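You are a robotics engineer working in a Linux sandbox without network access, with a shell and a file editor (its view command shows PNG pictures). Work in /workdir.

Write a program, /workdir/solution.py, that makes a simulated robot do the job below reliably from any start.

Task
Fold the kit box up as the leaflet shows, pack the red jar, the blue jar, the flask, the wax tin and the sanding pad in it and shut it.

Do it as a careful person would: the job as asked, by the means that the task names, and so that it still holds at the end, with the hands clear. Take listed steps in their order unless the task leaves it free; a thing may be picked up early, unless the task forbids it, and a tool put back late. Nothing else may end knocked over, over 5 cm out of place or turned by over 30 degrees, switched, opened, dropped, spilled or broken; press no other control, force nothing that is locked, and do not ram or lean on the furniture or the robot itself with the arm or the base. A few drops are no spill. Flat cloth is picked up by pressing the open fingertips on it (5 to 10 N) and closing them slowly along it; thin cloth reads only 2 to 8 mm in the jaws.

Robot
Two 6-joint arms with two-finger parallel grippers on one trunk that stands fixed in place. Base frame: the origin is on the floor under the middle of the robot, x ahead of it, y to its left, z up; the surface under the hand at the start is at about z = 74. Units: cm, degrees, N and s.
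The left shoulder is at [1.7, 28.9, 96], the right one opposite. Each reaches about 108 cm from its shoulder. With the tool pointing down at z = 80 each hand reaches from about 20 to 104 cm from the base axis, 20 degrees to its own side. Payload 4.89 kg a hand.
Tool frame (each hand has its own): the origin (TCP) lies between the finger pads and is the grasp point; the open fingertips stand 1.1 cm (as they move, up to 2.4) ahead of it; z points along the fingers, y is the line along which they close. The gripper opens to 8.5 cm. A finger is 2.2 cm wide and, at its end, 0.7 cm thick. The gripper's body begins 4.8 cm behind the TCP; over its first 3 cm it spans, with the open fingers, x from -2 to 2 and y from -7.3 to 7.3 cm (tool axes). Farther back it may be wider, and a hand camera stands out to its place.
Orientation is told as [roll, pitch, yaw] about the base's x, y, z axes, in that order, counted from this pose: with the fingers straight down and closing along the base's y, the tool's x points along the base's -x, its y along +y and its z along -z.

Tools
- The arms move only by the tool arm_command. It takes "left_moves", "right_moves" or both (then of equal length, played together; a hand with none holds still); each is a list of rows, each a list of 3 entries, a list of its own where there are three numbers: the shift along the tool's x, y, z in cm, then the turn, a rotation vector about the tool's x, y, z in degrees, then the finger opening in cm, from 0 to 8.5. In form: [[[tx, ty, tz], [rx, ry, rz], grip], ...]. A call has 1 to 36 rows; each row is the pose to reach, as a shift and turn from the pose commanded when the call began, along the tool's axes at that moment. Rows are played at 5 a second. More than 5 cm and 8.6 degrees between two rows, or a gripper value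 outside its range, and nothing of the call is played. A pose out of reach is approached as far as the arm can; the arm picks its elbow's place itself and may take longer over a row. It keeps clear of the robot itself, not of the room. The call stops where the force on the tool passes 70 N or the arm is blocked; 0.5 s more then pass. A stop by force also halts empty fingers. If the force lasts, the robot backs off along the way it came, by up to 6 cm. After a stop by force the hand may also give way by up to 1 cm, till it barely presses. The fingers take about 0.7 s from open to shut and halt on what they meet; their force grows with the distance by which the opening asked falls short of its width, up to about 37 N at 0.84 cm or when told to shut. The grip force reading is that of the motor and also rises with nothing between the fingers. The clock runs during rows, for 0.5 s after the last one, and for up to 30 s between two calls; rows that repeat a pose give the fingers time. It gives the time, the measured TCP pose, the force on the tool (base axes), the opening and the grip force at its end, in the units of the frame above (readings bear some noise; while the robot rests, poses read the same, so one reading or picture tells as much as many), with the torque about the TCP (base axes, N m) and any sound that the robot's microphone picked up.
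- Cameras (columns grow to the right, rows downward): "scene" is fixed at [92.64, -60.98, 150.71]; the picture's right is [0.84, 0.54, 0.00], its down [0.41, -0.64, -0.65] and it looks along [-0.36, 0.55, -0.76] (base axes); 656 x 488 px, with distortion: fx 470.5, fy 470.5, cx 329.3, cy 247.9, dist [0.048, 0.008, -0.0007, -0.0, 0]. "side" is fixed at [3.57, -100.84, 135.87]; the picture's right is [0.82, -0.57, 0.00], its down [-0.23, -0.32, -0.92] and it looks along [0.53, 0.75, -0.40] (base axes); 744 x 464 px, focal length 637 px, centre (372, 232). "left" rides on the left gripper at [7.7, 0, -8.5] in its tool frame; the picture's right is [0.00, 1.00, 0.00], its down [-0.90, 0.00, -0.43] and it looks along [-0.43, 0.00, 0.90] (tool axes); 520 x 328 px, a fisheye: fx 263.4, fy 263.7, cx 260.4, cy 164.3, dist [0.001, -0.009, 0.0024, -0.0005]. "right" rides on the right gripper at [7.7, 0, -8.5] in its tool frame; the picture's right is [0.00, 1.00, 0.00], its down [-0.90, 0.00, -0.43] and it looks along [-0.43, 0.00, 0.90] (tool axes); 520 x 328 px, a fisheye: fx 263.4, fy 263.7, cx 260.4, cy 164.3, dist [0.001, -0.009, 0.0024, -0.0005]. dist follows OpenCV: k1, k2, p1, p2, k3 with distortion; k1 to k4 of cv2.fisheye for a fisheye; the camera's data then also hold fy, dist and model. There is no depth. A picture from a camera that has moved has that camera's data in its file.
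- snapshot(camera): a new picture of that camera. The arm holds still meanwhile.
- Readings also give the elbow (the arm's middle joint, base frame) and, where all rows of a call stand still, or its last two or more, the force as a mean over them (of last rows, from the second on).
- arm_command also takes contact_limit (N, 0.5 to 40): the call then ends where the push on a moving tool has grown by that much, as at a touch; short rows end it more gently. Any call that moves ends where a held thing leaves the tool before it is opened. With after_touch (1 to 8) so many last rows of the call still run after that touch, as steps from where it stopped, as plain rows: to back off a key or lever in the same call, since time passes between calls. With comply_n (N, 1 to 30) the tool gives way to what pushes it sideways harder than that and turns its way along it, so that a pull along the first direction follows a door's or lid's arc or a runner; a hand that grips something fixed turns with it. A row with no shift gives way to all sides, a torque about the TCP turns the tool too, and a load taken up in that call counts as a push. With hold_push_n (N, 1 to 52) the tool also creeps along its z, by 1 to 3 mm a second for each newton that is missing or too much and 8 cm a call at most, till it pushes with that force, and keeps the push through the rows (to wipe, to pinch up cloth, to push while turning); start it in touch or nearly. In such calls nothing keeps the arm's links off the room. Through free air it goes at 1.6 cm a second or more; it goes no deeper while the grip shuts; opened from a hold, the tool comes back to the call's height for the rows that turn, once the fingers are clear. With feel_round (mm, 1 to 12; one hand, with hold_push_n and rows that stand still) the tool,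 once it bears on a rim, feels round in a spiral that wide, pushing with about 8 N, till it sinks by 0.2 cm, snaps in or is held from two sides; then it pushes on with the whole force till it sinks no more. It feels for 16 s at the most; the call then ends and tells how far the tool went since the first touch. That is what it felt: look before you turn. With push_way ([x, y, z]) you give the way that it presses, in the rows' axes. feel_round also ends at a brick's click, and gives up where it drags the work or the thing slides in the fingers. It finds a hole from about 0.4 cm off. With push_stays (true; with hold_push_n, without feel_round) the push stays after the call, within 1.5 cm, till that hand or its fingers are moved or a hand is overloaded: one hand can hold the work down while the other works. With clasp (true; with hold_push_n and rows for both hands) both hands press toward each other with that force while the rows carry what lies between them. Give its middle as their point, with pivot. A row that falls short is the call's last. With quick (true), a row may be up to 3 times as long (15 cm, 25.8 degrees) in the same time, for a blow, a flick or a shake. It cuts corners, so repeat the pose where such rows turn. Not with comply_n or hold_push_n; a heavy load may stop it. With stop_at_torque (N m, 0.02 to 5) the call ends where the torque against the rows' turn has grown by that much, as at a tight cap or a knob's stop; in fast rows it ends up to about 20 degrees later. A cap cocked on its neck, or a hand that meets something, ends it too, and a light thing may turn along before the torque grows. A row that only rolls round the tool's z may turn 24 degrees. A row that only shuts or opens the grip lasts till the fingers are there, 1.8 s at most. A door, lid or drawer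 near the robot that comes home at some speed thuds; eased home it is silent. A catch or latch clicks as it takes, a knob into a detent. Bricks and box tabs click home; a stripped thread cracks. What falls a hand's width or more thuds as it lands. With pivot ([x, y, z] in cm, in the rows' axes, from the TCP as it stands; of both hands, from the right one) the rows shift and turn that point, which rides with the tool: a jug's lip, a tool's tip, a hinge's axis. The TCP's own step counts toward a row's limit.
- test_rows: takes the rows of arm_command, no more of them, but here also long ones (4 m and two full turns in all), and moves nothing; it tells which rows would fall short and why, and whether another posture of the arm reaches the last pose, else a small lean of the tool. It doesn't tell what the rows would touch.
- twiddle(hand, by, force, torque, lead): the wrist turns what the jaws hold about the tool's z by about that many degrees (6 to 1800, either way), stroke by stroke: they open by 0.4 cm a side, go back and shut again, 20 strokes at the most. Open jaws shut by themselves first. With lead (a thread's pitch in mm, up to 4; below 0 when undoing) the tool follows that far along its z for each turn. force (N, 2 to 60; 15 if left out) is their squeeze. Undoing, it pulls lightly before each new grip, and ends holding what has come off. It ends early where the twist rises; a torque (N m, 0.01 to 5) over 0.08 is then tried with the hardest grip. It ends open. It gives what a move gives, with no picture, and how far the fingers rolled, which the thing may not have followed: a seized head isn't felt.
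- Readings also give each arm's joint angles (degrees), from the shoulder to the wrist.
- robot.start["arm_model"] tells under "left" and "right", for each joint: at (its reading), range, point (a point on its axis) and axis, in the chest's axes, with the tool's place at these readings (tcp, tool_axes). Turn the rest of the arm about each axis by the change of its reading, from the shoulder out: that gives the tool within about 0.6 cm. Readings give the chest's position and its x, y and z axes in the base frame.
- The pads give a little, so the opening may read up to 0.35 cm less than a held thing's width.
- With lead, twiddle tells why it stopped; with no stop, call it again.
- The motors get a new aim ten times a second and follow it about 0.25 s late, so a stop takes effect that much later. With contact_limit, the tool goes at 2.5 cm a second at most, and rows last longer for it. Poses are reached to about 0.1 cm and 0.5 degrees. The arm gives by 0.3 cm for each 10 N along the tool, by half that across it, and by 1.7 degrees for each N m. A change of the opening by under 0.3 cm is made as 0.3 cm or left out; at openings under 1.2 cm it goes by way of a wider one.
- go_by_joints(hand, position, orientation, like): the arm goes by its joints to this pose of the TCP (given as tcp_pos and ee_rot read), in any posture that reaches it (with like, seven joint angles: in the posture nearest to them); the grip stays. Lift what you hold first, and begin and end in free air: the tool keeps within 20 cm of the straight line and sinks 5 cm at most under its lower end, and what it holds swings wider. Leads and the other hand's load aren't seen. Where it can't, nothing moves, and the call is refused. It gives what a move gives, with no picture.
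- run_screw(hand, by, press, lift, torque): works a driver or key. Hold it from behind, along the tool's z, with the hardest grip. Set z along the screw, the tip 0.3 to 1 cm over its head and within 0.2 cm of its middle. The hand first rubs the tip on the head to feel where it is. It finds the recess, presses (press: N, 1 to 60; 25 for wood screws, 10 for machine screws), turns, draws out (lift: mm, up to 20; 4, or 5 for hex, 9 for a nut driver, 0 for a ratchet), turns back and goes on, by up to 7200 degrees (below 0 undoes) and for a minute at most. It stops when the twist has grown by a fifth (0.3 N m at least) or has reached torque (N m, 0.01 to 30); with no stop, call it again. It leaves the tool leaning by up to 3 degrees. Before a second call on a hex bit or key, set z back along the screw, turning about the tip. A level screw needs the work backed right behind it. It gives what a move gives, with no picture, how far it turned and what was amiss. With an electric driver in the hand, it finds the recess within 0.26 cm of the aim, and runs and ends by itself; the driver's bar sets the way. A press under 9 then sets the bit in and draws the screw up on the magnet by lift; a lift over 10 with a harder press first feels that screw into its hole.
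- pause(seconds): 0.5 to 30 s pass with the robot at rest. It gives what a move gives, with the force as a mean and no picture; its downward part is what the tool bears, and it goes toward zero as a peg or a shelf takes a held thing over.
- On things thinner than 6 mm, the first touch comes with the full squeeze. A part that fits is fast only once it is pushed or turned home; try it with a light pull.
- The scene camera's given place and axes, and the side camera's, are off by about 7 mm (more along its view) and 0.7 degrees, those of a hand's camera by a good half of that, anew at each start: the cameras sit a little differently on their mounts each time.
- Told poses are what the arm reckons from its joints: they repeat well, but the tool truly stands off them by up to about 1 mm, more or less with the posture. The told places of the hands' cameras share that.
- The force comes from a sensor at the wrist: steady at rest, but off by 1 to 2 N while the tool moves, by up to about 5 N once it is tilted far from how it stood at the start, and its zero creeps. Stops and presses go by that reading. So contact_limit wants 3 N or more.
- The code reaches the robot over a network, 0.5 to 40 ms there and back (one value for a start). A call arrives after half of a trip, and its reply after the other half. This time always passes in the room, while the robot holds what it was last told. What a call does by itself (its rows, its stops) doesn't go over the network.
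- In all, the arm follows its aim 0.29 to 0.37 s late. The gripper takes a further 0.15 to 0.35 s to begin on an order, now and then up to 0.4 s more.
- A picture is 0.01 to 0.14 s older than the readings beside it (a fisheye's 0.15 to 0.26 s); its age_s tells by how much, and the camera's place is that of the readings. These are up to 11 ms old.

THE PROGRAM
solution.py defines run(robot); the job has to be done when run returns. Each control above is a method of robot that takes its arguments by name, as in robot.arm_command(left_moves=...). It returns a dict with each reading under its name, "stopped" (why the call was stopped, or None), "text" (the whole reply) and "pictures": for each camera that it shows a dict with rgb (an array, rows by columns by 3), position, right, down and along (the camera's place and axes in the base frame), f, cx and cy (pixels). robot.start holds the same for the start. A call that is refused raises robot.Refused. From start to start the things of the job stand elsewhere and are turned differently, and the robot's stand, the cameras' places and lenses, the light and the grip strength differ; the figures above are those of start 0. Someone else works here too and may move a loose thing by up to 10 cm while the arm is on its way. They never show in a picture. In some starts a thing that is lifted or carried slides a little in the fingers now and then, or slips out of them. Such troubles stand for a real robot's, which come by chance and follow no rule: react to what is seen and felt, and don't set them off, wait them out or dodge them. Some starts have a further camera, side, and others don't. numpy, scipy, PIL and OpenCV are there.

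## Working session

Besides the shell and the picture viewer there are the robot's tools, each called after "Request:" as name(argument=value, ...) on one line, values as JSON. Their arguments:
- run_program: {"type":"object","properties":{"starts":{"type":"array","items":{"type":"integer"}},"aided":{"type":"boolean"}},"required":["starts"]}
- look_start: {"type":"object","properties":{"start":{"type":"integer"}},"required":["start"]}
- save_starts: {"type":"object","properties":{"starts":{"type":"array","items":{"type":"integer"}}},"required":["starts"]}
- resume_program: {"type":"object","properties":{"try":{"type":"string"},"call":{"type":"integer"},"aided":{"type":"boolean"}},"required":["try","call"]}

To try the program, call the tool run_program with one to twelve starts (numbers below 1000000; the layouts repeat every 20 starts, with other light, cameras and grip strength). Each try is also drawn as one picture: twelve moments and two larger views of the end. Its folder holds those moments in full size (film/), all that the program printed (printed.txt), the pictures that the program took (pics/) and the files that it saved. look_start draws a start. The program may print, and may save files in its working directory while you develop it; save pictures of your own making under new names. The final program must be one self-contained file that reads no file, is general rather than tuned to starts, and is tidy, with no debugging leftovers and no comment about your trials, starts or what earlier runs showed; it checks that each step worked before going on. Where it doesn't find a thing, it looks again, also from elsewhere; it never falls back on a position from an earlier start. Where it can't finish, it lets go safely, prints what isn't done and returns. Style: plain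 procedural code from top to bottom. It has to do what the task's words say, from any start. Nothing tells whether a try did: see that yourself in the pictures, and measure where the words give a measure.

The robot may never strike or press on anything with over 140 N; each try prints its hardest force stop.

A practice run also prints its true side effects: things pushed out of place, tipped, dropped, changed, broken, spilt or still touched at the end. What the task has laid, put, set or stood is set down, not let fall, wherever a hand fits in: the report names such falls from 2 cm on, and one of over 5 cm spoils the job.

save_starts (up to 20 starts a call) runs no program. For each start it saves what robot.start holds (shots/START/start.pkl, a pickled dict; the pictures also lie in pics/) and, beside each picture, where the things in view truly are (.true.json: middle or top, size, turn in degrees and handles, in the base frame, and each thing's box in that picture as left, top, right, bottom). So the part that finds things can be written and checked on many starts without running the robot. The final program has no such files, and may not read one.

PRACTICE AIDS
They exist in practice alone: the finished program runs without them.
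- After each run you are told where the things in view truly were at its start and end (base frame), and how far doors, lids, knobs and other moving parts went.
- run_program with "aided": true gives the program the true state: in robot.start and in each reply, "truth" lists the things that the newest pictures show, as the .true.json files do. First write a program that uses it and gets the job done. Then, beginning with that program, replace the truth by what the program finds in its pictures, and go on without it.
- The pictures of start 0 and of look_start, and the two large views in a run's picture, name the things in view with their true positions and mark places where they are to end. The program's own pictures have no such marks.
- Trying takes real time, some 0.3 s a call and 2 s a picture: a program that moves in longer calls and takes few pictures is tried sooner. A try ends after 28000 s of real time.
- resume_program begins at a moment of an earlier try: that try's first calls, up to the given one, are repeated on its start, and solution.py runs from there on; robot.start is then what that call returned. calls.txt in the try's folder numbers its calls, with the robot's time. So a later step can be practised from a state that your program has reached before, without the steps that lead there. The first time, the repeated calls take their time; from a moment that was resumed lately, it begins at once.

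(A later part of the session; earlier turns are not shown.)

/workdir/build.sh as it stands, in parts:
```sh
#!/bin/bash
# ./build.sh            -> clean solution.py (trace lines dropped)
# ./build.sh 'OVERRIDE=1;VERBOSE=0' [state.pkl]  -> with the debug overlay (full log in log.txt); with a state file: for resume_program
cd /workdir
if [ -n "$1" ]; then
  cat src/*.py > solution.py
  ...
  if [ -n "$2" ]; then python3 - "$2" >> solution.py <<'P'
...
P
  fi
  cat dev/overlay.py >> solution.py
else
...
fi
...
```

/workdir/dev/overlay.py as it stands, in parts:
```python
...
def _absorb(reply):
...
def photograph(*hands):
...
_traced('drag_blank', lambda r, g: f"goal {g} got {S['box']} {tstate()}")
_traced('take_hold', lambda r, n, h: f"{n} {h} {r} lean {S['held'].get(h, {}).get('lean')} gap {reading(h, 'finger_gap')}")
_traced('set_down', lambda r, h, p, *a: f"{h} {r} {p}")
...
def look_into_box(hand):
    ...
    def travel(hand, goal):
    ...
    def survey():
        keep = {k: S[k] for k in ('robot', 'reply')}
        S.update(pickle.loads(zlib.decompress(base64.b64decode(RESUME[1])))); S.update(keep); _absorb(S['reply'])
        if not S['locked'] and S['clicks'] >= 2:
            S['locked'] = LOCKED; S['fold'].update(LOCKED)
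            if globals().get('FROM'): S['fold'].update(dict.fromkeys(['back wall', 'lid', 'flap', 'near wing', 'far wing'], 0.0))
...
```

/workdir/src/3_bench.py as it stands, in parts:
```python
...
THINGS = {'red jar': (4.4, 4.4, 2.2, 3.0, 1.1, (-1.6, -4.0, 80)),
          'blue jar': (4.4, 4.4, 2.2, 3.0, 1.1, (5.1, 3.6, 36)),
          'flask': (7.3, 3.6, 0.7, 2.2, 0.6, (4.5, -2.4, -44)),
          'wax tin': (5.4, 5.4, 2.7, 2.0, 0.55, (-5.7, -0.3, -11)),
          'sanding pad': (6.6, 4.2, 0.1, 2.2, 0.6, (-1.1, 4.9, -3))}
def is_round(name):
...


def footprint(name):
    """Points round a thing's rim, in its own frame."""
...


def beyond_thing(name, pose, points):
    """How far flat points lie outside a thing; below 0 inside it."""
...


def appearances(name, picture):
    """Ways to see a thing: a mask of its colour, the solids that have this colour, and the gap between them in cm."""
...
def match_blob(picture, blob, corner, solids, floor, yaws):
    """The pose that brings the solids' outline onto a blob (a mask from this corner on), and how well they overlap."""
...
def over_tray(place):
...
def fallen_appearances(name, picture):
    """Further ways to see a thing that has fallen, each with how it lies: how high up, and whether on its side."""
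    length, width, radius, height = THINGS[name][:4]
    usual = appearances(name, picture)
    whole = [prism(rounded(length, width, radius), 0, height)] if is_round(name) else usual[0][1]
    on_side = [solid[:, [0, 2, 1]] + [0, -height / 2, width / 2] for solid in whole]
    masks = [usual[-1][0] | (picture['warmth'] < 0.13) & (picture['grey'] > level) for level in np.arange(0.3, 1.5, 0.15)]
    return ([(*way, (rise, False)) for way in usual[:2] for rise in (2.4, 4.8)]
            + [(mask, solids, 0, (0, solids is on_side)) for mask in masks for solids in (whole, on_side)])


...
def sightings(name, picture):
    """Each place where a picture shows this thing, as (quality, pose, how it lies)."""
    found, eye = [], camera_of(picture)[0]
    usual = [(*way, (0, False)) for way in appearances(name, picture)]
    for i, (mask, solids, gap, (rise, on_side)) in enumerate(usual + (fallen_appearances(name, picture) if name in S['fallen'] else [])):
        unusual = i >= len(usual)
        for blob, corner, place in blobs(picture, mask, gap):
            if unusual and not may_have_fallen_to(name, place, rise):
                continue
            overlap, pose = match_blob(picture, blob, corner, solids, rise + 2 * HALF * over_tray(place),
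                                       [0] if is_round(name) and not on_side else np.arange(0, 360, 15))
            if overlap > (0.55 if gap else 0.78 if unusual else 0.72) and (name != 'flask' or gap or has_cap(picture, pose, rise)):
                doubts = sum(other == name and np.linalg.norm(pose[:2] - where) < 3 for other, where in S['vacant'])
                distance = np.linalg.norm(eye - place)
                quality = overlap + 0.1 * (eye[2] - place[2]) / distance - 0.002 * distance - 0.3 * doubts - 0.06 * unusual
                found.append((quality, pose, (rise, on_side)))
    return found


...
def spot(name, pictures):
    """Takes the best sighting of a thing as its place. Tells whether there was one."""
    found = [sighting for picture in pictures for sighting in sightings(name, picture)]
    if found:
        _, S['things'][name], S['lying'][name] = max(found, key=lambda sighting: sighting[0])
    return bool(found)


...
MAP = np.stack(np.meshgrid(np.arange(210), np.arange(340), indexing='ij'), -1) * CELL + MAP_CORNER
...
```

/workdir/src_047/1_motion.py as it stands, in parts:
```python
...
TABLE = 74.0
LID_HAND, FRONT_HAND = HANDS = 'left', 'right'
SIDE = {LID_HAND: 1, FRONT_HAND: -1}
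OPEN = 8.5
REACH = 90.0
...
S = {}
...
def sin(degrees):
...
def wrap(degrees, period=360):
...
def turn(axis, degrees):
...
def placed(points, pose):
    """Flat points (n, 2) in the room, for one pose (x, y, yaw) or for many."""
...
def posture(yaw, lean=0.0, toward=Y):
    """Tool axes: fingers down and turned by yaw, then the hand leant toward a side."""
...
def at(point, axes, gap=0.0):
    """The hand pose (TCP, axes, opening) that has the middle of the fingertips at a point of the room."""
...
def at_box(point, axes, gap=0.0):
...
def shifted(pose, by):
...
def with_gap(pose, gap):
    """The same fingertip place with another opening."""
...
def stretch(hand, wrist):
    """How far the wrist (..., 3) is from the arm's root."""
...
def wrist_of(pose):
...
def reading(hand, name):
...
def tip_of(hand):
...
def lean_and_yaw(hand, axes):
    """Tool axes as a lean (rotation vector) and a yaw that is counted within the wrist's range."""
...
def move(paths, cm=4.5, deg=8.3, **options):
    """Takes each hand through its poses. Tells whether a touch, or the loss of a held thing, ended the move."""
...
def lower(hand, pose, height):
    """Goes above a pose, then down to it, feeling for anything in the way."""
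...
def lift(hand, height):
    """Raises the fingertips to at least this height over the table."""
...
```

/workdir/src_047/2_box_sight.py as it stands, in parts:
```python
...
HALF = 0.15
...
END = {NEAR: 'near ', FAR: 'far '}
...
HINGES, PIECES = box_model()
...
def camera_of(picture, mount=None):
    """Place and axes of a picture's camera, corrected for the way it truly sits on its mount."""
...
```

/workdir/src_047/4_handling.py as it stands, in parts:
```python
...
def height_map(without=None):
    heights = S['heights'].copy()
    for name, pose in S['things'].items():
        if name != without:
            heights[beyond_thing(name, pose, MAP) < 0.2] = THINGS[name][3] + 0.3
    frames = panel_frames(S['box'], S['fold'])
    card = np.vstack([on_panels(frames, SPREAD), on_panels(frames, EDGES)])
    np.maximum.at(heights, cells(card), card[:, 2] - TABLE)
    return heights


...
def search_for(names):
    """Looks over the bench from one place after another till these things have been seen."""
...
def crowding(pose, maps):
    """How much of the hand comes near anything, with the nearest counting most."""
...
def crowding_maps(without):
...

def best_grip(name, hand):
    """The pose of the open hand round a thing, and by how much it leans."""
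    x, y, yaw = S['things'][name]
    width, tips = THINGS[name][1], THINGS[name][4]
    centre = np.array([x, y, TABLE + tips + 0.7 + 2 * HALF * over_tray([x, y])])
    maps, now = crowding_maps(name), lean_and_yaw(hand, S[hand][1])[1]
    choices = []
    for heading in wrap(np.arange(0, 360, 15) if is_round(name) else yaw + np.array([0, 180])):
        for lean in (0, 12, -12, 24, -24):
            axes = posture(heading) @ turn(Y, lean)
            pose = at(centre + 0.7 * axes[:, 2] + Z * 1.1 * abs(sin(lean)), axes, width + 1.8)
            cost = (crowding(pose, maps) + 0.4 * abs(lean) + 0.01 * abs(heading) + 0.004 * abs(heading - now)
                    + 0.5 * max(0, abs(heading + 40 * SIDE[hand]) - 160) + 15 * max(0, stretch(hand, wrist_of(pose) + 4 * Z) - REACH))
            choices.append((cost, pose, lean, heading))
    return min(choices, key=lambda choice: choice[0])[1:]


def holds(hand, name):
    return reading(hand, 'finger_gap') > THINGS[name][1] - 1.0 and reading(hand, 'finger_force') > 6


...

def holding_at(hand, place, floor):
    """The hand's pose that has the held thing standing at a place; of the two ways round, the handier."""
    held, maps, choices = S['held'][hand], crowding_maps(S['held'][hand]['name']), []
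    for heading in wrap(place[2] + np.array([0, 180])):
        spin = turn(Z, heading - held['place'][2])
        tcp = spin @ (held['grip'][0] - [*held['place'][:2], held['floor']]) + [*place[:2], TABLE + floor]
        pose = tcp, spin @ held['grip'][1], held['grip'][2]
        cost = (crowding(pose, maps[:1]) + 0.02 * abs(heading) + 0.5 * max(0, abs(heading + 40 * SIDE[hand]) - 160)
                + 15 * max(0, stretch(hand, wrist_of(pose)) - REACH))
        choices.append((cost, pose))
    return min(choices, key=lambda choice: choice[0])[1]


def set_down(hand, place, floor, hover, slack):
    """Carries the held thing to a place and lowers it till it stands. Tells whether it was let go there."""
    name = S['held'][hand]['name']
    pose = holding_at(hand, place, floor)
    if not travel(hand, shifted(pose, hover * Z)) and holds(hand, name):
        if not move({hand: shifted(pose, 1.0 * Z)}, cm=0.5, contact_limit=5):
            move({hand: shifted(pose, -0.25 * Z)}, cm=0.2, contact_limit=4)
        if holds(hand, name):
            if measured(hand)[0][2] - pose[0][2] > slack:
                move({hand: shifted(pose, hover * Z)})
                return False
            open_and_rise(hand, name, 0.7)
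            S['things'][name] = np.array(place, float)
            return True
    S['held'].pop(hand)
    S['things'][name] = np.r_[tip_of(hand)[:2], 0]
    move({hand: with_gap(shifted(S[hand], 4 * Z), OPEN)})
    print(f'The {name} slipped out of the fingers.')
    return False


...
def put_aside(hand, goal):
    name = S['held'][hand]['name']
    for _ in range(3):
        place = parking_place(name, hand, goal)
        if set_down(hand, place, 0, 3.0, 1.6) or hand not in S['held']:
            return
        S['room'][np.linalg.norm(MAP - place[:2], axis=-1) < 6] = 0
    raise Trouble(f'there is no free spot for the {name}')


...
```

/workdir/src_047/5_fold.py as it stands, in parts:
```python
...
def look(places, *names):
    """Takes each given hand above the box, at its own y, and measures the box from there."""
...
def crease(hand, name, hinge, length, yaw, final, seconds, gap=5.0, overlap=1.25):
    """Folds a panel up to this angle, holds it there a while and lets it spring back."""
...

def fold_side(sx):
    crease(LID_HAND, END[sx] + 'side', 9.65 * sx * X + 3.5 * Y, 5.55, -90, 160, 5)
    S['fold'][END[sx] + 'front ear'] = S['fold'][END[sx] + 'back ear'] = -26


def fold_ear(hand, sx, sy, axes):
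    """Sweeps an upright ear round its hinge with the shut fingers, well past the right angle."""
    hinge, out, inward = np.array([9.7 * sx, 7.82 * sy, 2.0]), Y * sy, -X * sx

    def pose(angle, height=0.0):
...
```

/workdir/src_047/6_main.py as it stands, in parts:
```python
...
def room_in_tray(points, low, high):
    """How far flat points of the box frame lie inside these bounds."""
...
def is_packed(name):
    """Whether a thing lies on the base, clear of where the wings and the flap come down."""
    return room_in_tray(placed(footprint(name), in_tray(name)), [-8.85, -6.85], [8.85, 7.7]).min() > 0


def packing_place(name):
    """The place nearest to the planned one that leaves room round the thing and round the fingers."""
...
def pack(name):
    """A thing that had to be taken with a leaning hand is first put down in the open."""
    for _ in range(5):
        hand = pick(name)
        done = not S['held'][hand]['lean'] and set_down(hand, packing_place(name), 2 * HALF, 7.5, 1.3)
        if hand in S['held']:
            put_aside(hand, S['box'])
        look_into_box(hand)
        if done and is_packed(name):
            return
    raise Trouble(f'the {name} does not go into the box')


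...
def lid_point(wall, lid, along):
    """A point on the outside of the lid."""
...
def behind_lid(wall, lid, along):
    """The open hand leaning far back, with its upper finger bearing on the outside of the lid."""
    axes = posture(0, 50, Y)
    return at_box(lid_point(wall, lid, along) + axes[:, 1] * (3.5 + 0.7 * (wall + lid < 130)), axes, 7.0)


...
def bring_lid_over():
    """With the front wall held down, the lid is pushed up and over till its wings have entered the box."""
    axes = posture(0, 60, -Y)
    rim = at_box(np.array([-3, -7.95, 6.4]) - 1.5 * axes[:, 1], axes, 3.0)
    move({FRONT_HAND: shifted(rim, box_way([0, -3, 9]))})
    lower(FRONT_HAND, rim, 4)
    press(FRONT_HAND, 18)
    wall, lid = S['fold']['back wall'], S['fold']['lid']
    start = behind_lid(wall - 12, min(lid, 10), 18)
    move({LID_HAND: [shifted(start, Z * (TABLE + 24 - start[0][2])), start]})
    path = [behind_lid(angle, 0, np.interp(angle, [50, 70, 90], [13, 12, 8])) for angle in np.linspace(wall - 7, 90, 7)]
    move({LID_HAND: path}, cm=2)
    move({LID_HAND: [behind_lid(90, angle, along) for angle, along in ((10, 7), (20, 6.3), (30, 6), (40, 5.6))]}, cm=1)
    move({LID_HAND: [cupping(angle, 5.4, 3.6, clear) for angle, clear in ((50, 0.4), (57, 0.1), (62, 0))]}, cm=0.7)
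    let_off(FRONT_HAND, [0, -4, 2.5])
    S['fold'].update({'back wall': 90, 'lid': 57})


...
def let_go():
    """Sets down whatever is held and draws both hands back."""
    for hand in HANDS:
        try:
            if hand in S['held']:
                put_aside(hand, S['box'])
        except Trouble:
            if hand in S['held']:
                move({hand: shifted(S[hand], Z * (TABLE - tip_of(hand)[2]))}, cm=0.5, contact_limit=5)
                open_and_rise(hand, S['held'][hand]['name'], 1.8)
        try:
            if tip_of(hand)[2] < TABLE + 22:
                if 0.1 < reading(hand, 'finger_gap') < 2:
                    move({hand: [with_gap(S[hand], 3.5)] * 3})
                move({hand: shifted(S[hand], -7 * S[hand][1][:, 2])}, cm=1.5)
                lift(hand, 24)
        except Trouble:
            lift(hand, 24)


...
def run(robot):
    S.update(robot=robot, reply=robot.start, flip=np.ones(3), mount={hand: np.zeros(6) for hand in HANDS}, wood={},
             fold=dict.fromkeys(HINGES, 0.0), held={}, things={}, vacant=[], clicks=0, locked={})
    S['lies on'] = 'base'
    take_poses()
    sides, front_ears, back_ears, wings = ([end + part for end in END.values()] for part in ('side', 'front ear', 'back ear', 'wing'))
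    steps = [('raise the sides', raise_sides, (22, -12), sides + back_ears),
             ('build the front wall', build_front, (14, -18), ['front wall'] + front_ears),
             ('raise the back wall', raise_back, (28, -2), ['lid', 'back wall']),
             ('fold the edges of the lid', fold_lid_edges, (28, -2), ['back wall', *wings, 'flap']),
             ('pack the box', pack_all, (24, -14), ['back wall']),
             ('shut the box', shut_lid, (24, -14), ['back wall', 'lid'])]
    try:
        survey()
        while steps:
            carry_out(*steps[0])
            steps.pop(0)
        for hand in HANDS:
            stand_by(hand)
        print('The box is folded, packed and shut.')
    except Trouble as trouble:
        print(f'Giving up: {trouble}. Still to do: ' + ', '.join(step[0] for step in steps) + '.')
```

```bash
cd /workdir && grep -n -A22 'DROPPED flask' runs/048_start57/log.txt | grep -v things | cut -c1-200 | head -14; echo ...; sed -n '/carry_out pack the box/,$p' runs/048_start57/log.txt | cut -c1-250 | head -30; grep -h 'carry_out pack the box' runs/047_*/log.txt | grep -o 'back=[0-9]*\| lid=[0-9]*' | tr '\n' ' '; echo; sed -n '/carry_out\|far side/p' runs/048_start63/log.txt | cut -c1-200 | head -20
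```

```text
79:t635 DROPPED flask about [ 6.05 14.75] height 14.040651327893187
80-The flask slipped out of the fingers.
81-t636 set_down left False [ 75.56   2.05 -43.19]
82-  t640 look35 err [-0.04  0.   -0.69] lid:8/2 back:13/0 nw:103/96
84-t646 take_hold flask left False lean None gap 8.48
85-t658 take_hold flask left True lean 0 gap 3.6
86-t671 set_down left True [ 75.57   1.95 -43.69]
87-  t675 look38 err [-0.09 -0.02  0.42] nw:102/96
89-t675 pack flask [  4.5   -2.28 -44.  ] err [ 0.17 -0.08] z 1.4 tilt 0 yaw 1
90-t690 take_hold wax tin right True lean 0 gap 5.32
91-t703 set_down right True [65.32  3.74 -9.58]
92-  t707 look40 err [ 0.01  0.12 -0.11] 
94-t707 pack wax tin [ -5.7  -0.3 -11. ] err [0.11 0.23] z 1.3 tilt 0
95-t719 take_hold sanding pad right True lean 0 gap 4.2
...
t789 carry_out pack the box box [71.1  4.2  1. ] tilt 0 back=3 fbe=86 ffe=90 fs=90 fw=90 flap=58 front=90 inner=86 lid=6 nbe=86 nfe=90 ns=90 nw=96 top=93
  t794 look47 err [ 0.01  0.11 -0.12] 
    . t803 press tip [-3.04 -8.68  4.2 ] F [-3.2 -1.  18.5] g 3.4 flap=58 lid=6 back=3 front=90 top=93 inner=86
   t806 STOP stopped in row 14 (right hand): the force on the tool passed its limit at 109 N (the readings are fr
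Trying to shut the box: the arm met something: stopped in row 14 (right hand): the force on the tool passed its limit at 109 N (the readings are from after the stop); the commanded pose is now the measured one.
  t818 look48 err [ 0.    0.07 -0.32] lid:7/6 back:2/3
  t825 look49 err [ 0.06  0.06 -0.18] lid:8/6 back:2/3
    . t836 press tip [-2.91 -8.7   4.2 ] F [-2.6 -1.  17.9] g 3.36 flap=58 lid=6 back=3 front=90 top=93 inner=86
   t839 STOP stopped in row 14 (right hand): the force on the tool passed its limit at 70 N (the readings are fro
Trying to shut the box: the arm met something: stopped in row 14 (right hand): the force on the tool passed its limit at 70 N (the readings are from after the stop); the commanded pose is now the measured one.
  t851 look50 err [ 0.02  0.05 -0.12] lid:7/6 back:2/3
  t857 look51 err [0.05 0.05 0.01] lid:11/6 back:0/3
    . t868 press tip [-3.   -8.69  4.2 ] F [-0.6 -0.4 18.9] g 3.36 flap=58 lid=6 back=3 front=90 top=93 inner=86
   t871 STOP stopped in row 14 (right hand): the force on the tool passed its limit at 84 N (the readings are fro
Trying to shut the box: the arm met something: stopped in row 14 (right hand): the force on the tool passed its limit at 84 N (the readings are from after the stop); the commanded pose is now the measured one.
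  t882 look52 err [0.02 0.02 0.5 ] lid:11/7 back:0/4
  t888 look53 err [0.02 0.04 0.58] lid:11/7 back:0/4
    . t900 press tip [-2.94 -8.76  4.19] F [-3.9 -0.7 16.9] g 3.36 flap=58 lid=7 back=4 front=90 top=93 inner=86
   t903 STOP stopped in row 14 (right hand): the force on the tool passed its limit at 70 N (the readings are fro
Trying to shut the box: the arm met something: stopped in row 14 (right hand): the force on the tool passed its limit at 70 N (the readings are from after the stop); the commanded pose is now the measured one.
t910 carry_out TROUBLE could not shut the box ['[ 0.18 39.64 24.02] F[ 0.6 -0.6 -1.8]', '[ -2.94 -14.89  24.  ] F[ 1.4 -0.6 -1.4]'] box [70.9  3.   4. ] tilt 0 back=4 fbe=86 ffe=90 fs=90 fw=90 flap=58 front=90 inner=86 lid=7 nbe=86 nfe=90 ns=90 nw=96
Giving up: could not shut the box. Still to do: shut the box.
back=31  lid=13 back=31  lid=16 back=30  lid=15 back=32  lid=16 back=31  lid=13 back=31  lid=16 back=31  lid=15 back=31  lid=13 back=31  lid=15 back=32  lid=16 back=32  lid=15 back=32  lid=14 
    . t131 far side 6 12.1 0.63 -0.21 
    . t132 far side 14 13.3 0.71 -0.21 
    . t134 far side 22 10.2 0.74 -0.21 
    . t135 far side 30 11.0 0.91 -0.21 
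Trying to raise the sides: the far side does not stay folded.
    . t266 far side 6 12.0 0.56 -0.51 
    . t267 far side 14 8.4 0.65 -0.51 
    . t268 far side 22 8.6 0.90 -0.51 
    . t270 far side 30 5.0 1.13 -0.51 
t331 carry_out raise the sides box [70.2 -4.   7. ] tilt 0 fbe=88 ffe=-37 fs=83 nbe=87 nfe=-27 ns=81
t489 carry_out build the front wall box [69.9 -3.9  7. ] tilt 0 fbe=88 ffe=90 fs=90 front=90 inner=85 nbe=87 nfe=90 ns=90 top=95
t556 carry_out raise the back wall box [69.4 -3.9  7. ] tilt 0 back=28 fbe=88 ffe=90 fs=90 front=90 inner=85 nbe=87 nfe=90 ns=90 top=95
t678 carry_out fold the edges of the lid box [69.6 -3.6  7. ] tilt 0 back=30 fbe=86 ffe=90 fs=90 fw=94 flap=57 front=90 inner=85 lid=17 nbe=86 nfe=90 ns=90 nw=96 top=95
t1498 carry_out TROUBLE could not pack the box ['[12.09 26.31 38.  ] F[-0.5  0.7 -0.5]', '[  5.64 -21.35  38.02] F[ 0.1 -0.3  0.7]'] box [69.6 -3.6  8. ] tilt 0 back=30 fbe=86 ffe=90 fs=90 fw=94 flap=
```

```bash
cd /workdir && sed -n '1,/carry_out raise the sides/p' runs/048_start63/log.txt | cut -c1-220 | grep -v '^    \. .*near side' | head -50; grep -h 'side 30' runs/04[78]_*/log.txt | awk '{print $6}' | sort -n | tr '\n' ' '
```

```text
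t22 survey [73.8  -4.62  0.95] box [73.9 -4.6  1. ] tilt 0 
t41 drag_blank goal [70. -3.  9.] got [70.4  -3.12  7.4 ] box [70.5 -3.1  7. ] tilt 0 
t57 take_hold sanding pad left True lean 0 gap 4.22
t67 set_down left True [74. 40.  0.]
  t74 look6 err [-0.11 -0.03  0.37] 
    . t82 press tip [ 0.03 -3.11  0.27] F [-9.8 -2.  42.7] g 0.0 
    . t84 press tip [ 0.03 -3.11  0.27] F [ 2.2  2.  43.8] g 0.0 
  t88 look7 err [-0.16 -0.    0.33] 
  t121 look8 err [-0.07 -0.03  0.14] ns:90/89
    . t131 far side 6 12.1 0.63 -0.21 
    . t132 far side 14 13.3 0.71 -0.21 
    . t134 far side 22 10.2 0.74 -0.21 
    . t135 far side 30 11.0 0.91 -0.21 
  t153 look9 err [-0.21 -0.05  0.24] fbe:-20/0 fs:39/21 ffe:-25/0
  t178 look10 err [-0.17 -0.04  0.37] fbe:-12/0 fs:42/22 ffe:-25/0
  t203 look11 err [-0.07 -0.02  0.56] fbe:-18/0 fs:29/22 ffe:-26/0
Trying to raise the sides: the far side does not stay folded.
  t211 look12 err [-0.05 -0.06  0.41] nbe:-27/-27 ns:89/89 fbe:-9/0 fs:41/22 ffe:-20/0
  t217 look13 err [-0.07 -0.05  0.36] nbe:-27/-27 ns:89/89 fbe:-2/0 fs:46/22 ffe:-7/0
    . t227 press tip [-0.03 -3.01  0.26] F [-10.4  -2.3  43.2] g 0.0 
    . t229 press tip [-0.03 -3.01  0.27] F [ 2.7  1.4 42.4] g 0.0 
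  t231 look14 err [-0.1  -0.04  0.35] fs:49/22 ffe:-10/0
  t256 look15 err [-0.2  -0.05  0.2 ] fbe:-18/0 fs:37/22 ffe:-26/0
    . t266 far side 6 12.0 0.56 -0.51 
    . t267 far side 14 8.4 0.65 -0.51 
    . t268 far side 22 8.6 0.90 -0.51 
    . t270 far side 30 5.0 1.13 -0.51 
  t288 look16 err [-0.04  0.04  0.71] fs:92/92
  t310 look17 err [-0.07 -0.    0.27] nbe:87/87
  t331 look18 err [-0.07  0.    0.27] fbe:88/88
t331 carry_out raise the sides box [70.2 -4.   7. ] tilt 0 fbe=88 ffe=-37 fs=83 nbe=87 nfe=-27 ns=81
5.0 9.6 10.3 10.7 10.8 10.9 11.0 11.0 11.0 11.0 11.2 11.4 11.5 11.5 11.5 11.6 11.6 11.7 11.7 11.8 11.9 12.0 12.1 12.1 12.3 12.4 12.4 12.8 13.1 13.3 13.4 13.5 13.5 13.6 13.7 13.8 13.8 13.9 13.9 13.9 13.9 14.0 14.2 14.4 14.5 14.6 14.6 15.0 15.4 
```

```bash
cd /workdir && python3 - <<'E'
import re
def sub(path, old, new, count=1):
    s=open(path).read()
    assert s.count(old)>=1, (path, old)
    assert count!=1 or s.count(old)==1, (path, old, s.count(old))
    open(path,'w').write(s.replace(old,new))
B='src/3_bench.py'; H='src/4_handling.py'; F='src/5_fold.py'; M='src/6_main.py'
sub(B,'''    """Further ways to see a thing that has fallen, each with how it lies: how high up, and whether on its side."""''',
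      '''    """Further ways to see a thing that has fallen: on top of something, upside down or on its side."""''')
sub(B,'''    return ([(*way, (rise, False)) for way in usual[:2] for rise in (2.4, 4.8)]
            + [(mask, solids, 0, (0, solids is on_side)) for mask in masks for solids in (whole, on_side)])''',
'''    return ([(*way, rise) for way in usual[:2] for rise in (2.4, 4.8)]
            + [(mask, solids, 0, 0) for mask in masks for solids in (whole, on_side)])''')
sub(B,'''    """Each place where a picture shows this thing, as (quality, pose, how it lies)."""
    found, eye = [], camera_of(picture)[0]
    usual = [(*way, (0, False)) for way in appearances(name, picture)]
    for i, (mask, solids, gap, (rise, on_side)) in enumerate(usual + (fallen_appearances(name, picture) if name in S['fallen'] else [])):
        unusual = i >= len(usual)
''','''    """Each place where a picture shows this thing, as (quality, pose, height of what it lies on)."""
    found, eye = [], camera_of(picture)[0]
    usual = [(*way, 0) for way in appearances(name, picture)]
    further = fallen_appearances(name, picture) if name in S['fallen'] else []
    for i, (mask, solids, gap, rise) in enumerate(usual + further):
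        unusual = i >= len(usual)
        yaws = [0] if is_round(name) and not unusual else np.arange(0, 360, 15)
''')
sub(B,'''            overlap, pose = match_blob(picture, blob, corner, solids, rise + 2 * HALF * over_tray(place),
                                       [0] if is_round(name) and not on_side else np.arange(0, 360, 15))
''','''            overlap, pose = match_blob(picture, blob, corner, solids, rise + 2 * HALF * over_tray(place), yaws)
''')
sub(B,"found.append((quality, pose, (rise, on_side)))","found.append((quality, pose, rise))")
sub(B,"S['lying'][name] = max(","S['rise'][name] = max(")

s=open(H).read()
a=s.index('def best_grip'); b=s.index('def holding_at')
s=s[:a]+'''def floor_under(name):
    return TABLE + 2 * HALF * over_tray(S['things'][name]) + S['rise'][name]


def best_grip(name, hand):
    """The pose of the open hand round a thing, its heading, the width that it will meet, and whether it suits packing."""
    x, y, yaw = S['things'][name]
    length, width, _, _, tips, _ = THINGS[name]
    centre = np.array([x, y, floor_under(name) + tips + 0.7])
    maps, now = crowding_maps(name), lean_and_yaw(hand, S[hand][1])[1]
    choices = []
    for heading in wrap(np.arange(0, 360, 15) if is_round(name) else yaw + np.arange(0, 360, 90)):
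        span = length if abs(sin(heading - yaw)) > 0.5 else width
        for lean in (0, 12, -12, 24, -24):
            axes = posture(heading) @ turn(Y, lean)
            pose = at(centre + 0.7 * axes[:, 2] + Z * 1.1 * abs(sin(lean)), axes, min(span + 1.8, OPEN))
            cost = (crowding(pose, maps) + 0.4 * abs(lean) + 18 * (span > width) + 0.01 * abs(heading) + 0.004 * abs(heading - now)
                    + 0.5 * max(0, abs(heading + 40 * SIDE[hand]) - 160) + 15 * max(0, stretch(hand, wrist_of(pose) + 4 * Z) - REACH))
            choices.append((cost, pose, heading, span, span == width and not lean and not S['rise'][name]))
    return min(choices, key=lambda choice: choice[0])[1:]


def holds(hand):
    return reading(hand, 'finger_gap') > S[hand][2] + 0.1 and reading(hand, 'finger_force') > 6


def take_hold(name, hand):
    """One try at gripping a thing and lifting it a little. One that lies on its side is narrower than expected."""
    before = S['things'][name]
    travel(hand, with_gap(shifted(best_grip(name, hand)[0], 10 * Z), OPEN))
    if not spot(name, photograph(hand)):
        S['vacant'].append((name, before[:2]))
        lift(hand, 22)
        if not spot(name, photograph(hand)):
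            search_for([name])
        return False
    if np.linalg.norm(S['things'][name][:2] - before[:2]) > 3:
        return False
    pose, heading, span, plain = best_grip(name, hand)
    S['packed'].discard(name)
    lower(hand, pose, 8)
    move({hand: [with_gap(pose, span - 0.6)] * 3})
    if not holds(hand):
        move({hand: [with_gap(pose, THINGS[name][3] - 0.6)] * 3})
    if holds(hand):
        rim = np.c_[placed(footprint(name), S['things'][name]), np.full(len(footprint(name)), floor_under(name))]
        S['held'][hand] = dict(name=name, plain=plain, place=np.r_[S['things'][name][:2], heading], floor=floor_under(name),
                               grip=S[hand], points=(rim - S[hand][0]) @ S[hand][1])
        if not move({hand: shifted(S[hand], 2 * Z)}, cm=1.0) and holds(hand):
            return True
        S['fallen'].add(name)
    open_and_rise(hand, 1.8)
    return False


def open_and_rise(hand, play_cm):
    S['held'].pop(hand, None)
    move({hand: [with_gap(S[hand], min(reading(hand, 'finger_gap') + play_cm, OPEN))] * 3})
    move({hand: shifted(S[hand], 3 * Z)}, cm=1.5)
    lift(hand, 11)


'''+s[b:]
open(H,'w').write(s)
sub(H,"holds(hand, name)","holds(hand)",2)
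sub(H,'''            open_and_rise(hand, name, 0.7)
            S['things'][name] = np.array(place, float)
            return True
    S['held'].pop(hand)
    S['things'][name] = np.r_[tip_of(hand)[:2], 0]
''','''            open_and_rise(hand, 0.75)
            S['things'][name], S['rise'][name] = np.array(place, float), 0
            return True
    S['held'].pop(hand)
    S['fallen'].add(name)
    S['things'][name], S['rise'][name] = np.r_[tip_of(hand)[:2], 0], 0
''')
sub(H,'''        if set_down(hand, place, 0, 3.0, 1.6) or hand not in S['held']:''',
      '''        if set_down(hand, place, 0, 3.0 + doubt, 1.6 + doubt) or hand not in S['held']:''')
sub(H,'''    name = S['held'][hand]['name']
    for _ in range(3):''','''    name = S['held'][hand]['name']
    doubt = min(S['rise'][name], 2.5)
    for _ in range(3):''')
sub(H,"heights[beyond_thing(name, pose, MAP) < 0.2] = THINGS[name][3] + 0.3","heights[beyond_thing(name, pose, MAP) < 0.2] = S['rise'][name] + THINGS[name][3] + 0.3")

sub(F,'''def fold_side(sx):
    crease(LID_HAND, END[sx] + 'side', 9.65 * sx * X + 3.5 * Y, 5.55, -90, 160, 5)
    S['fold'][END[sx] + 'front ear'] = S['fold'][END[sx] + 'back ear'] = -26
''','''def fold_side(sx):
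    """A side that goes right over bends its ears backward; on one that has slipped off the finger they are still flat."""
    side, ears = END[sx] + 'side', [END[sx] + 'front ear', END[sx] + 'back ear']
    if S['fold'][side] < 65 and S['fold'][ears[0]] < -2:
        S['fold'].update(dict.fromkeys(ears, 0.0))
        look({LID_HAND: 10}, side)
    crease(LID_HAND, side, 9.65 * sx * X + 3.5 * Y, 5.55, -90, 160, 5)
    S['fold'].update(dict.fromkeys(ears, -26))
''')

sub(M,'''    """Whether a thing lies on the base, clear of where the wings and the flap come down."""
    return room_in_tray(''','''    """Whether a thing was set down on the base and lies clear of where the wings and the flap come down."""
    return name in S['packed'] and room_in_tray(''')
sub(M,'''    """A thing that had to be taken with a leaning hand is first put down in the open."""''',
      '''    """A thing that had to be taken with an awkward grip is first put down in the open."""''')
sub(M,'''        done = not S['held'][hand]['lean'] and set_down(hand, packing_place(name), 2 * HALF, 7.5, 1.3)
        if hand in S['held']:
            put_aside(hand, S['box'])
        look_into_box(hand)
        if done and is_packed(name):''','''        if S['held'][hand]['plain'] and set_down(hand, packing_place(name), 2 * HALF, 7.5, 1.3):
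            S['packed'].add(name)
        elif hand in S['held']:
            put_aside(hand, S['box'])
        look_into_box(hand)
        if is_packed(name):''')
sub(M,"open_and_rise(hand, S['held'][hand]['name'], 1.8)","open_and_rise(hand, 1.8)")
sub(M,'''             fold=dict.fromkeys(HINGES, 0.0), held={}, things={}, vacant=[], clicks=0, locked={})''',
'''             fold=dict.fromkeys(HINGES, 0.0), clicks=0, locked={},
             things={}, rise={}, vacant=[], held={}, fallen=set(), packed=set())''')
sub(M,'''    """The open hand leaning far back, with its upper finger bearing on the outside of the lid."""
    axes = posture(0, 50, Y)
    return at_box(lid_point(wall, lid, along) + axes[:, 1] * (3.5 + 0.7 * (wall + lid < 130)), axes, 7.0)
''','''    """The hand leaning far back, with its upper finger on the outside of the lid and as open as the bench allows."""
    axes, point = posture(0, 50, Y), np.maximum(lid_point(wall, lid, along), [0, 0, 1.9])
    gap = min(1.3 * (point[2] - 1.9), 7.0)
    return at_box(point + axes[:, 1] * (gap / 2 + 0.7 * (wall + lid < 130)), axes, gap)
''')
sub(M,'''    move({LID_HAND: [shifted(start, Z * (TABLE + 24 - start[0][2])), start]})
''','''    move({LID_HAND: shifted(start, Z * (TABLE + 24 - start[0][2]))})
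    lower(LID_HAND, start, 5)
''')
O='dev/overlay.py'
sub(O,"lean {S['held'].get(h, {}).get('lean')}","plain {S['held'].get(h, {}).get('plain')} rise {S['rise'][n]}")
sub(O,"        if not S['locked'] and S['clicks'] >= 2:","        S.setdefault('rise', dict.fromkeys(THINGS, 0))\n        if not S['locked'] and S['clicks'] >= 2:")
sub(O,"S.update(keep); _absorb(S['reply'])","S.update(keep); _absorb(S['reply']); S['rise'] = {**dict.fromkeys(THINGS, 0), **S['rise']}")
sub(O,"        S.setdefault('rise', dict.fromkeys(THINGS, 0))\n","")
E
grep -n "holds(\|open_and_rise(\|'lean'" src/*.py; sed -n '/^def set_down/,/^def pick/p' src/4_handling.py; ./build.sh 'OVERRIDE=0' && python3 t/mock.py 0 | tail -5; ls runs/048_start57/state*
```

```text
src/4_handling.py:172:def holds(hand):
src/4_handling.py:192:    if not holds(hand):
src/4_handling.py:194:    if holds(hand):
src/4_handling.py:198:        if not move({hand: shifted(S[hand], 2 * Z)}, cm=1.0) and holds(hand):
src/4_handling.py:201:    open_and_rise(hand, 1.8)
src/4_handling.py:205:def open_and_rise(hand, play_cm):
src/4_handling.py:229:    if not travel(hand, shifted(pose, hover * Z)) and holds(hand):
src/4_handling.py:232:        if holds(hand):
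src/4_handling.py:236:            open_and_rise(hand, 0.75)
src/6_main.py:171:                open_and_rise(hand, 1.8)
def set_down(hand, place, floor, hover, slack):
    """Carries the held thing to a place and lowers it till it stands. Tells whether it was let go there."""
    name = S['held'][hand]['name']
    pose = holding_at(hand, place, floor)
    if not travel(hand, shifted(pose, hover * Z)) and holds(hand):
        if not move({hand: shifted(pose, 1.0 * Z)}, cm=0.5, contact_limit=5):
            move({hand: shifted(pose, -0.25 * Z)}, cm=0.2, contact_limit=4)
        if holds(hand):
            if measured(hand)[0][2] - pose[0][2] > slack:
                move({hand: shifted(pose, hover * Z)})
                return False
            open_and_rise(hand, 0.75)
            S['things'][name], S['rise'][name] = np.array(place, float), 0
            return True
    S['held'].pop(hand)
    S['fallen'].add(name)
    S['things'][name], S['rise'][name] = np.r_[tip_of(hand)[:2], 0], 0
    move({hand: with_gap(shifted(S[hand], 4 * Z), OPEN)})
    print(f'The {name} slipped out of the fingers.')
    return False


def pick(name):
Trying to raise the sides: cannot pick up the sanding pad.
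Trying to raise the sides: cannot pick up the sanding pad.
t295 carry_out TROUBLE could not raise the sides ['[ 6.6  37.63 24.  ] F[0. 0. 0.]', '[-22.58 -34.84  30.  ] F[0. 0. 0.]
Giving up: could not raise the sides. Still to do: raise the sides, build the front wall, raise the back wall, fold the 
294.7999999999998 210
runs/048_start57/state_build_wall_191.pkl
runs/048_start57/state_fold_lid_424.pkl
runs/048_start57/state_pack_box_552.pkl
runs/048_start57/state_raise_sides_23.pkl
runs/048_start57/state_raise_wall_354.pkl
runs/048_start57/state_shut_box_789.pkl
```

```bash
cd /workdir && grep -n "finger" t/mock.py; ./build.sh "OVERRIDE=0;VERBOSE=2" runs/048_start57/state_shut_box_789.pkl
```

```text
11:            r.update({h+'_tcp_pos':s.p[h],h+'_ee_rot':Rotation.from_matrix(s.R[h]@DOWN).as_euler('xyz',degrees=True),h+'_ft_force':s.F[h],h+'_finger_gap':s.g[h],h+'_finger_force':20})416 788.7 s pause

417 788.8 s snapshot
```

```bash
cd /workdir && cp solution.py /tmp/res57.py && sed -i "s/h+'_finger_gap':s.g\[h\]/h+'_finger_gap':s.g[h]+0.3*(1<s.g[h]<6)/" t/mock.py && ./build.sh 'OVERRIDE=0' && python3 t/mock.py 0 | tail -4; cp /tmp/res57.py solution.py
```

```text
The box is folded, packed and shut.
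602.5999999999999 284
```

Request:
resume_program(try="048_start57", call=417, aided=true)

```text
start 57: the program ran to its end; ended at 861 s after 36 calls; force stops 0; side effects: none; picture: runs/049_start57/film.png
truly, at the start (base frame, cm): kit box middle [74.2, -7.7, 74.1], turned 149.0 degrees; red jar middle [65.7, -45.0, 75.5], turned 147.0 degrees; kit box inside top [74.1, -7.9, 74.3], turned 149.0 degrees; blue jar middle [89.1, -35.0, 75.5], turned -56.0 degrees; flask middle [78.9, -44.6, 75.1], turned 174.0 degrees; wax tin middle [83.6, 25.9, 75.0], turned 105.0 degrees; sanding pad middle [71.4, 35.3, 75.1], turned 64.0 degrees; kit box lid flap middle [58.3, -34.6, 74.1], turned to 0.0 degrees (shut 90.0, open 0.0); kit box left lid wing middle [72.9, -32.1, 74.1], turned to 0.0 degrees (shut 90.0, open 0.0); kit box lid middle [63.3, -26.1, 74.1], turned to 0.0 degrees (shut 90.0, open 0.0); kit box left back ear middle [79.4, -23.3, 74.1], turned to 0.0 degrees (shut 90.0, open 0.0); kit box right lid wing middle [53.4, -20.6, 74.1], turned to 0.0 degrees (shut 90.0, open 0.0); kit box back wall middle [68.6, -17.1, 74.1], turned to -0.0 degrees (shut 90.0, open 0.0); scrap tray middle [81.5, -63.0, 75.6], turned -90.0 degrees; kit box right front ear middle [69.0, 7.8, 74.1], turned to -0.0 degrees (shut 90.0, open 0.0); kit box right side middle [63.5, -1.4, 74.1], turned to 0.0 degrees (shut 90.0, open 0.0)
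truly, at the end (base frame, cm): kit box middle [71.1, -4.1, 74.1], turned 179.0 degrees; red jar middle [69.6, -0.2, 75.8], turned 66.0 degrees; kit box inside top [71.1, -4.3, 74.3], turned 179.0 degrees; blue jar middle [76.1, -7.9, 75.8], turned -93.0 degrees; flask middle [75.5, -2.0, 75.4], turned 44.0 degrees; wax tin middle [65.3, -3.6, 75.3], turned 115.0 degrees; sanding pad middle [69.9, -8.9, 75.4], turned 2.0 degrees; yellow dish middle [62.5, 62.0, 74.7], turned -90.0 degrees; kit box right back ear middle [64.3, -11.9, 76.9], turned to 89.5 degrees (shut 90.0, open 0.0)
truly, parts that move: kit box lid flap turns from 90 (shut) to 0 (open) degrees: 0 at the start, -11.6 to 109.4 on the way, 85.7 at the end; kit box left lid wing turns from 90 (shut) to 0 (open) degrees: 0 at the start, 0 to 165 on the way, 89.5 at the end; kit box lid turns from 90 (shut) to 0 (open) degrees: 0 at the start, 0 to 94.1 on the way, 94.1 at the end; kit box left back ear turns from 90 (shut) to 0 (open) degrees: 0 at the start, -50.1 to 150.2 on the way, 89.5 at the end; kit box right lid wing turns from 90 (shut) to 0 (open) degrees: 0 at the start, 0 to 166.4 on the way, 96.1 at the end; kit box back wall turns from 90 (shut) to 0 (open) degrees: -0 at the start, -0 to 90.5 on the way, 88 at the end; kit box right front ear turns from 90 (shut) to 0 (open) degrees: -0 at the start, -59.9 to 151.7 on the way, 89.6 at the end; kit box right side turns from 90 (shut) to 0 (open) degrees: 0 at the start, 0 to 155.3 on the way, 90 at the end
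The box is folded, packed and shut.
```

```bash
cd /workdir && ./build.sh 'OVERRIDE=0;DROP=0.35'
```

```text
(no output)
```

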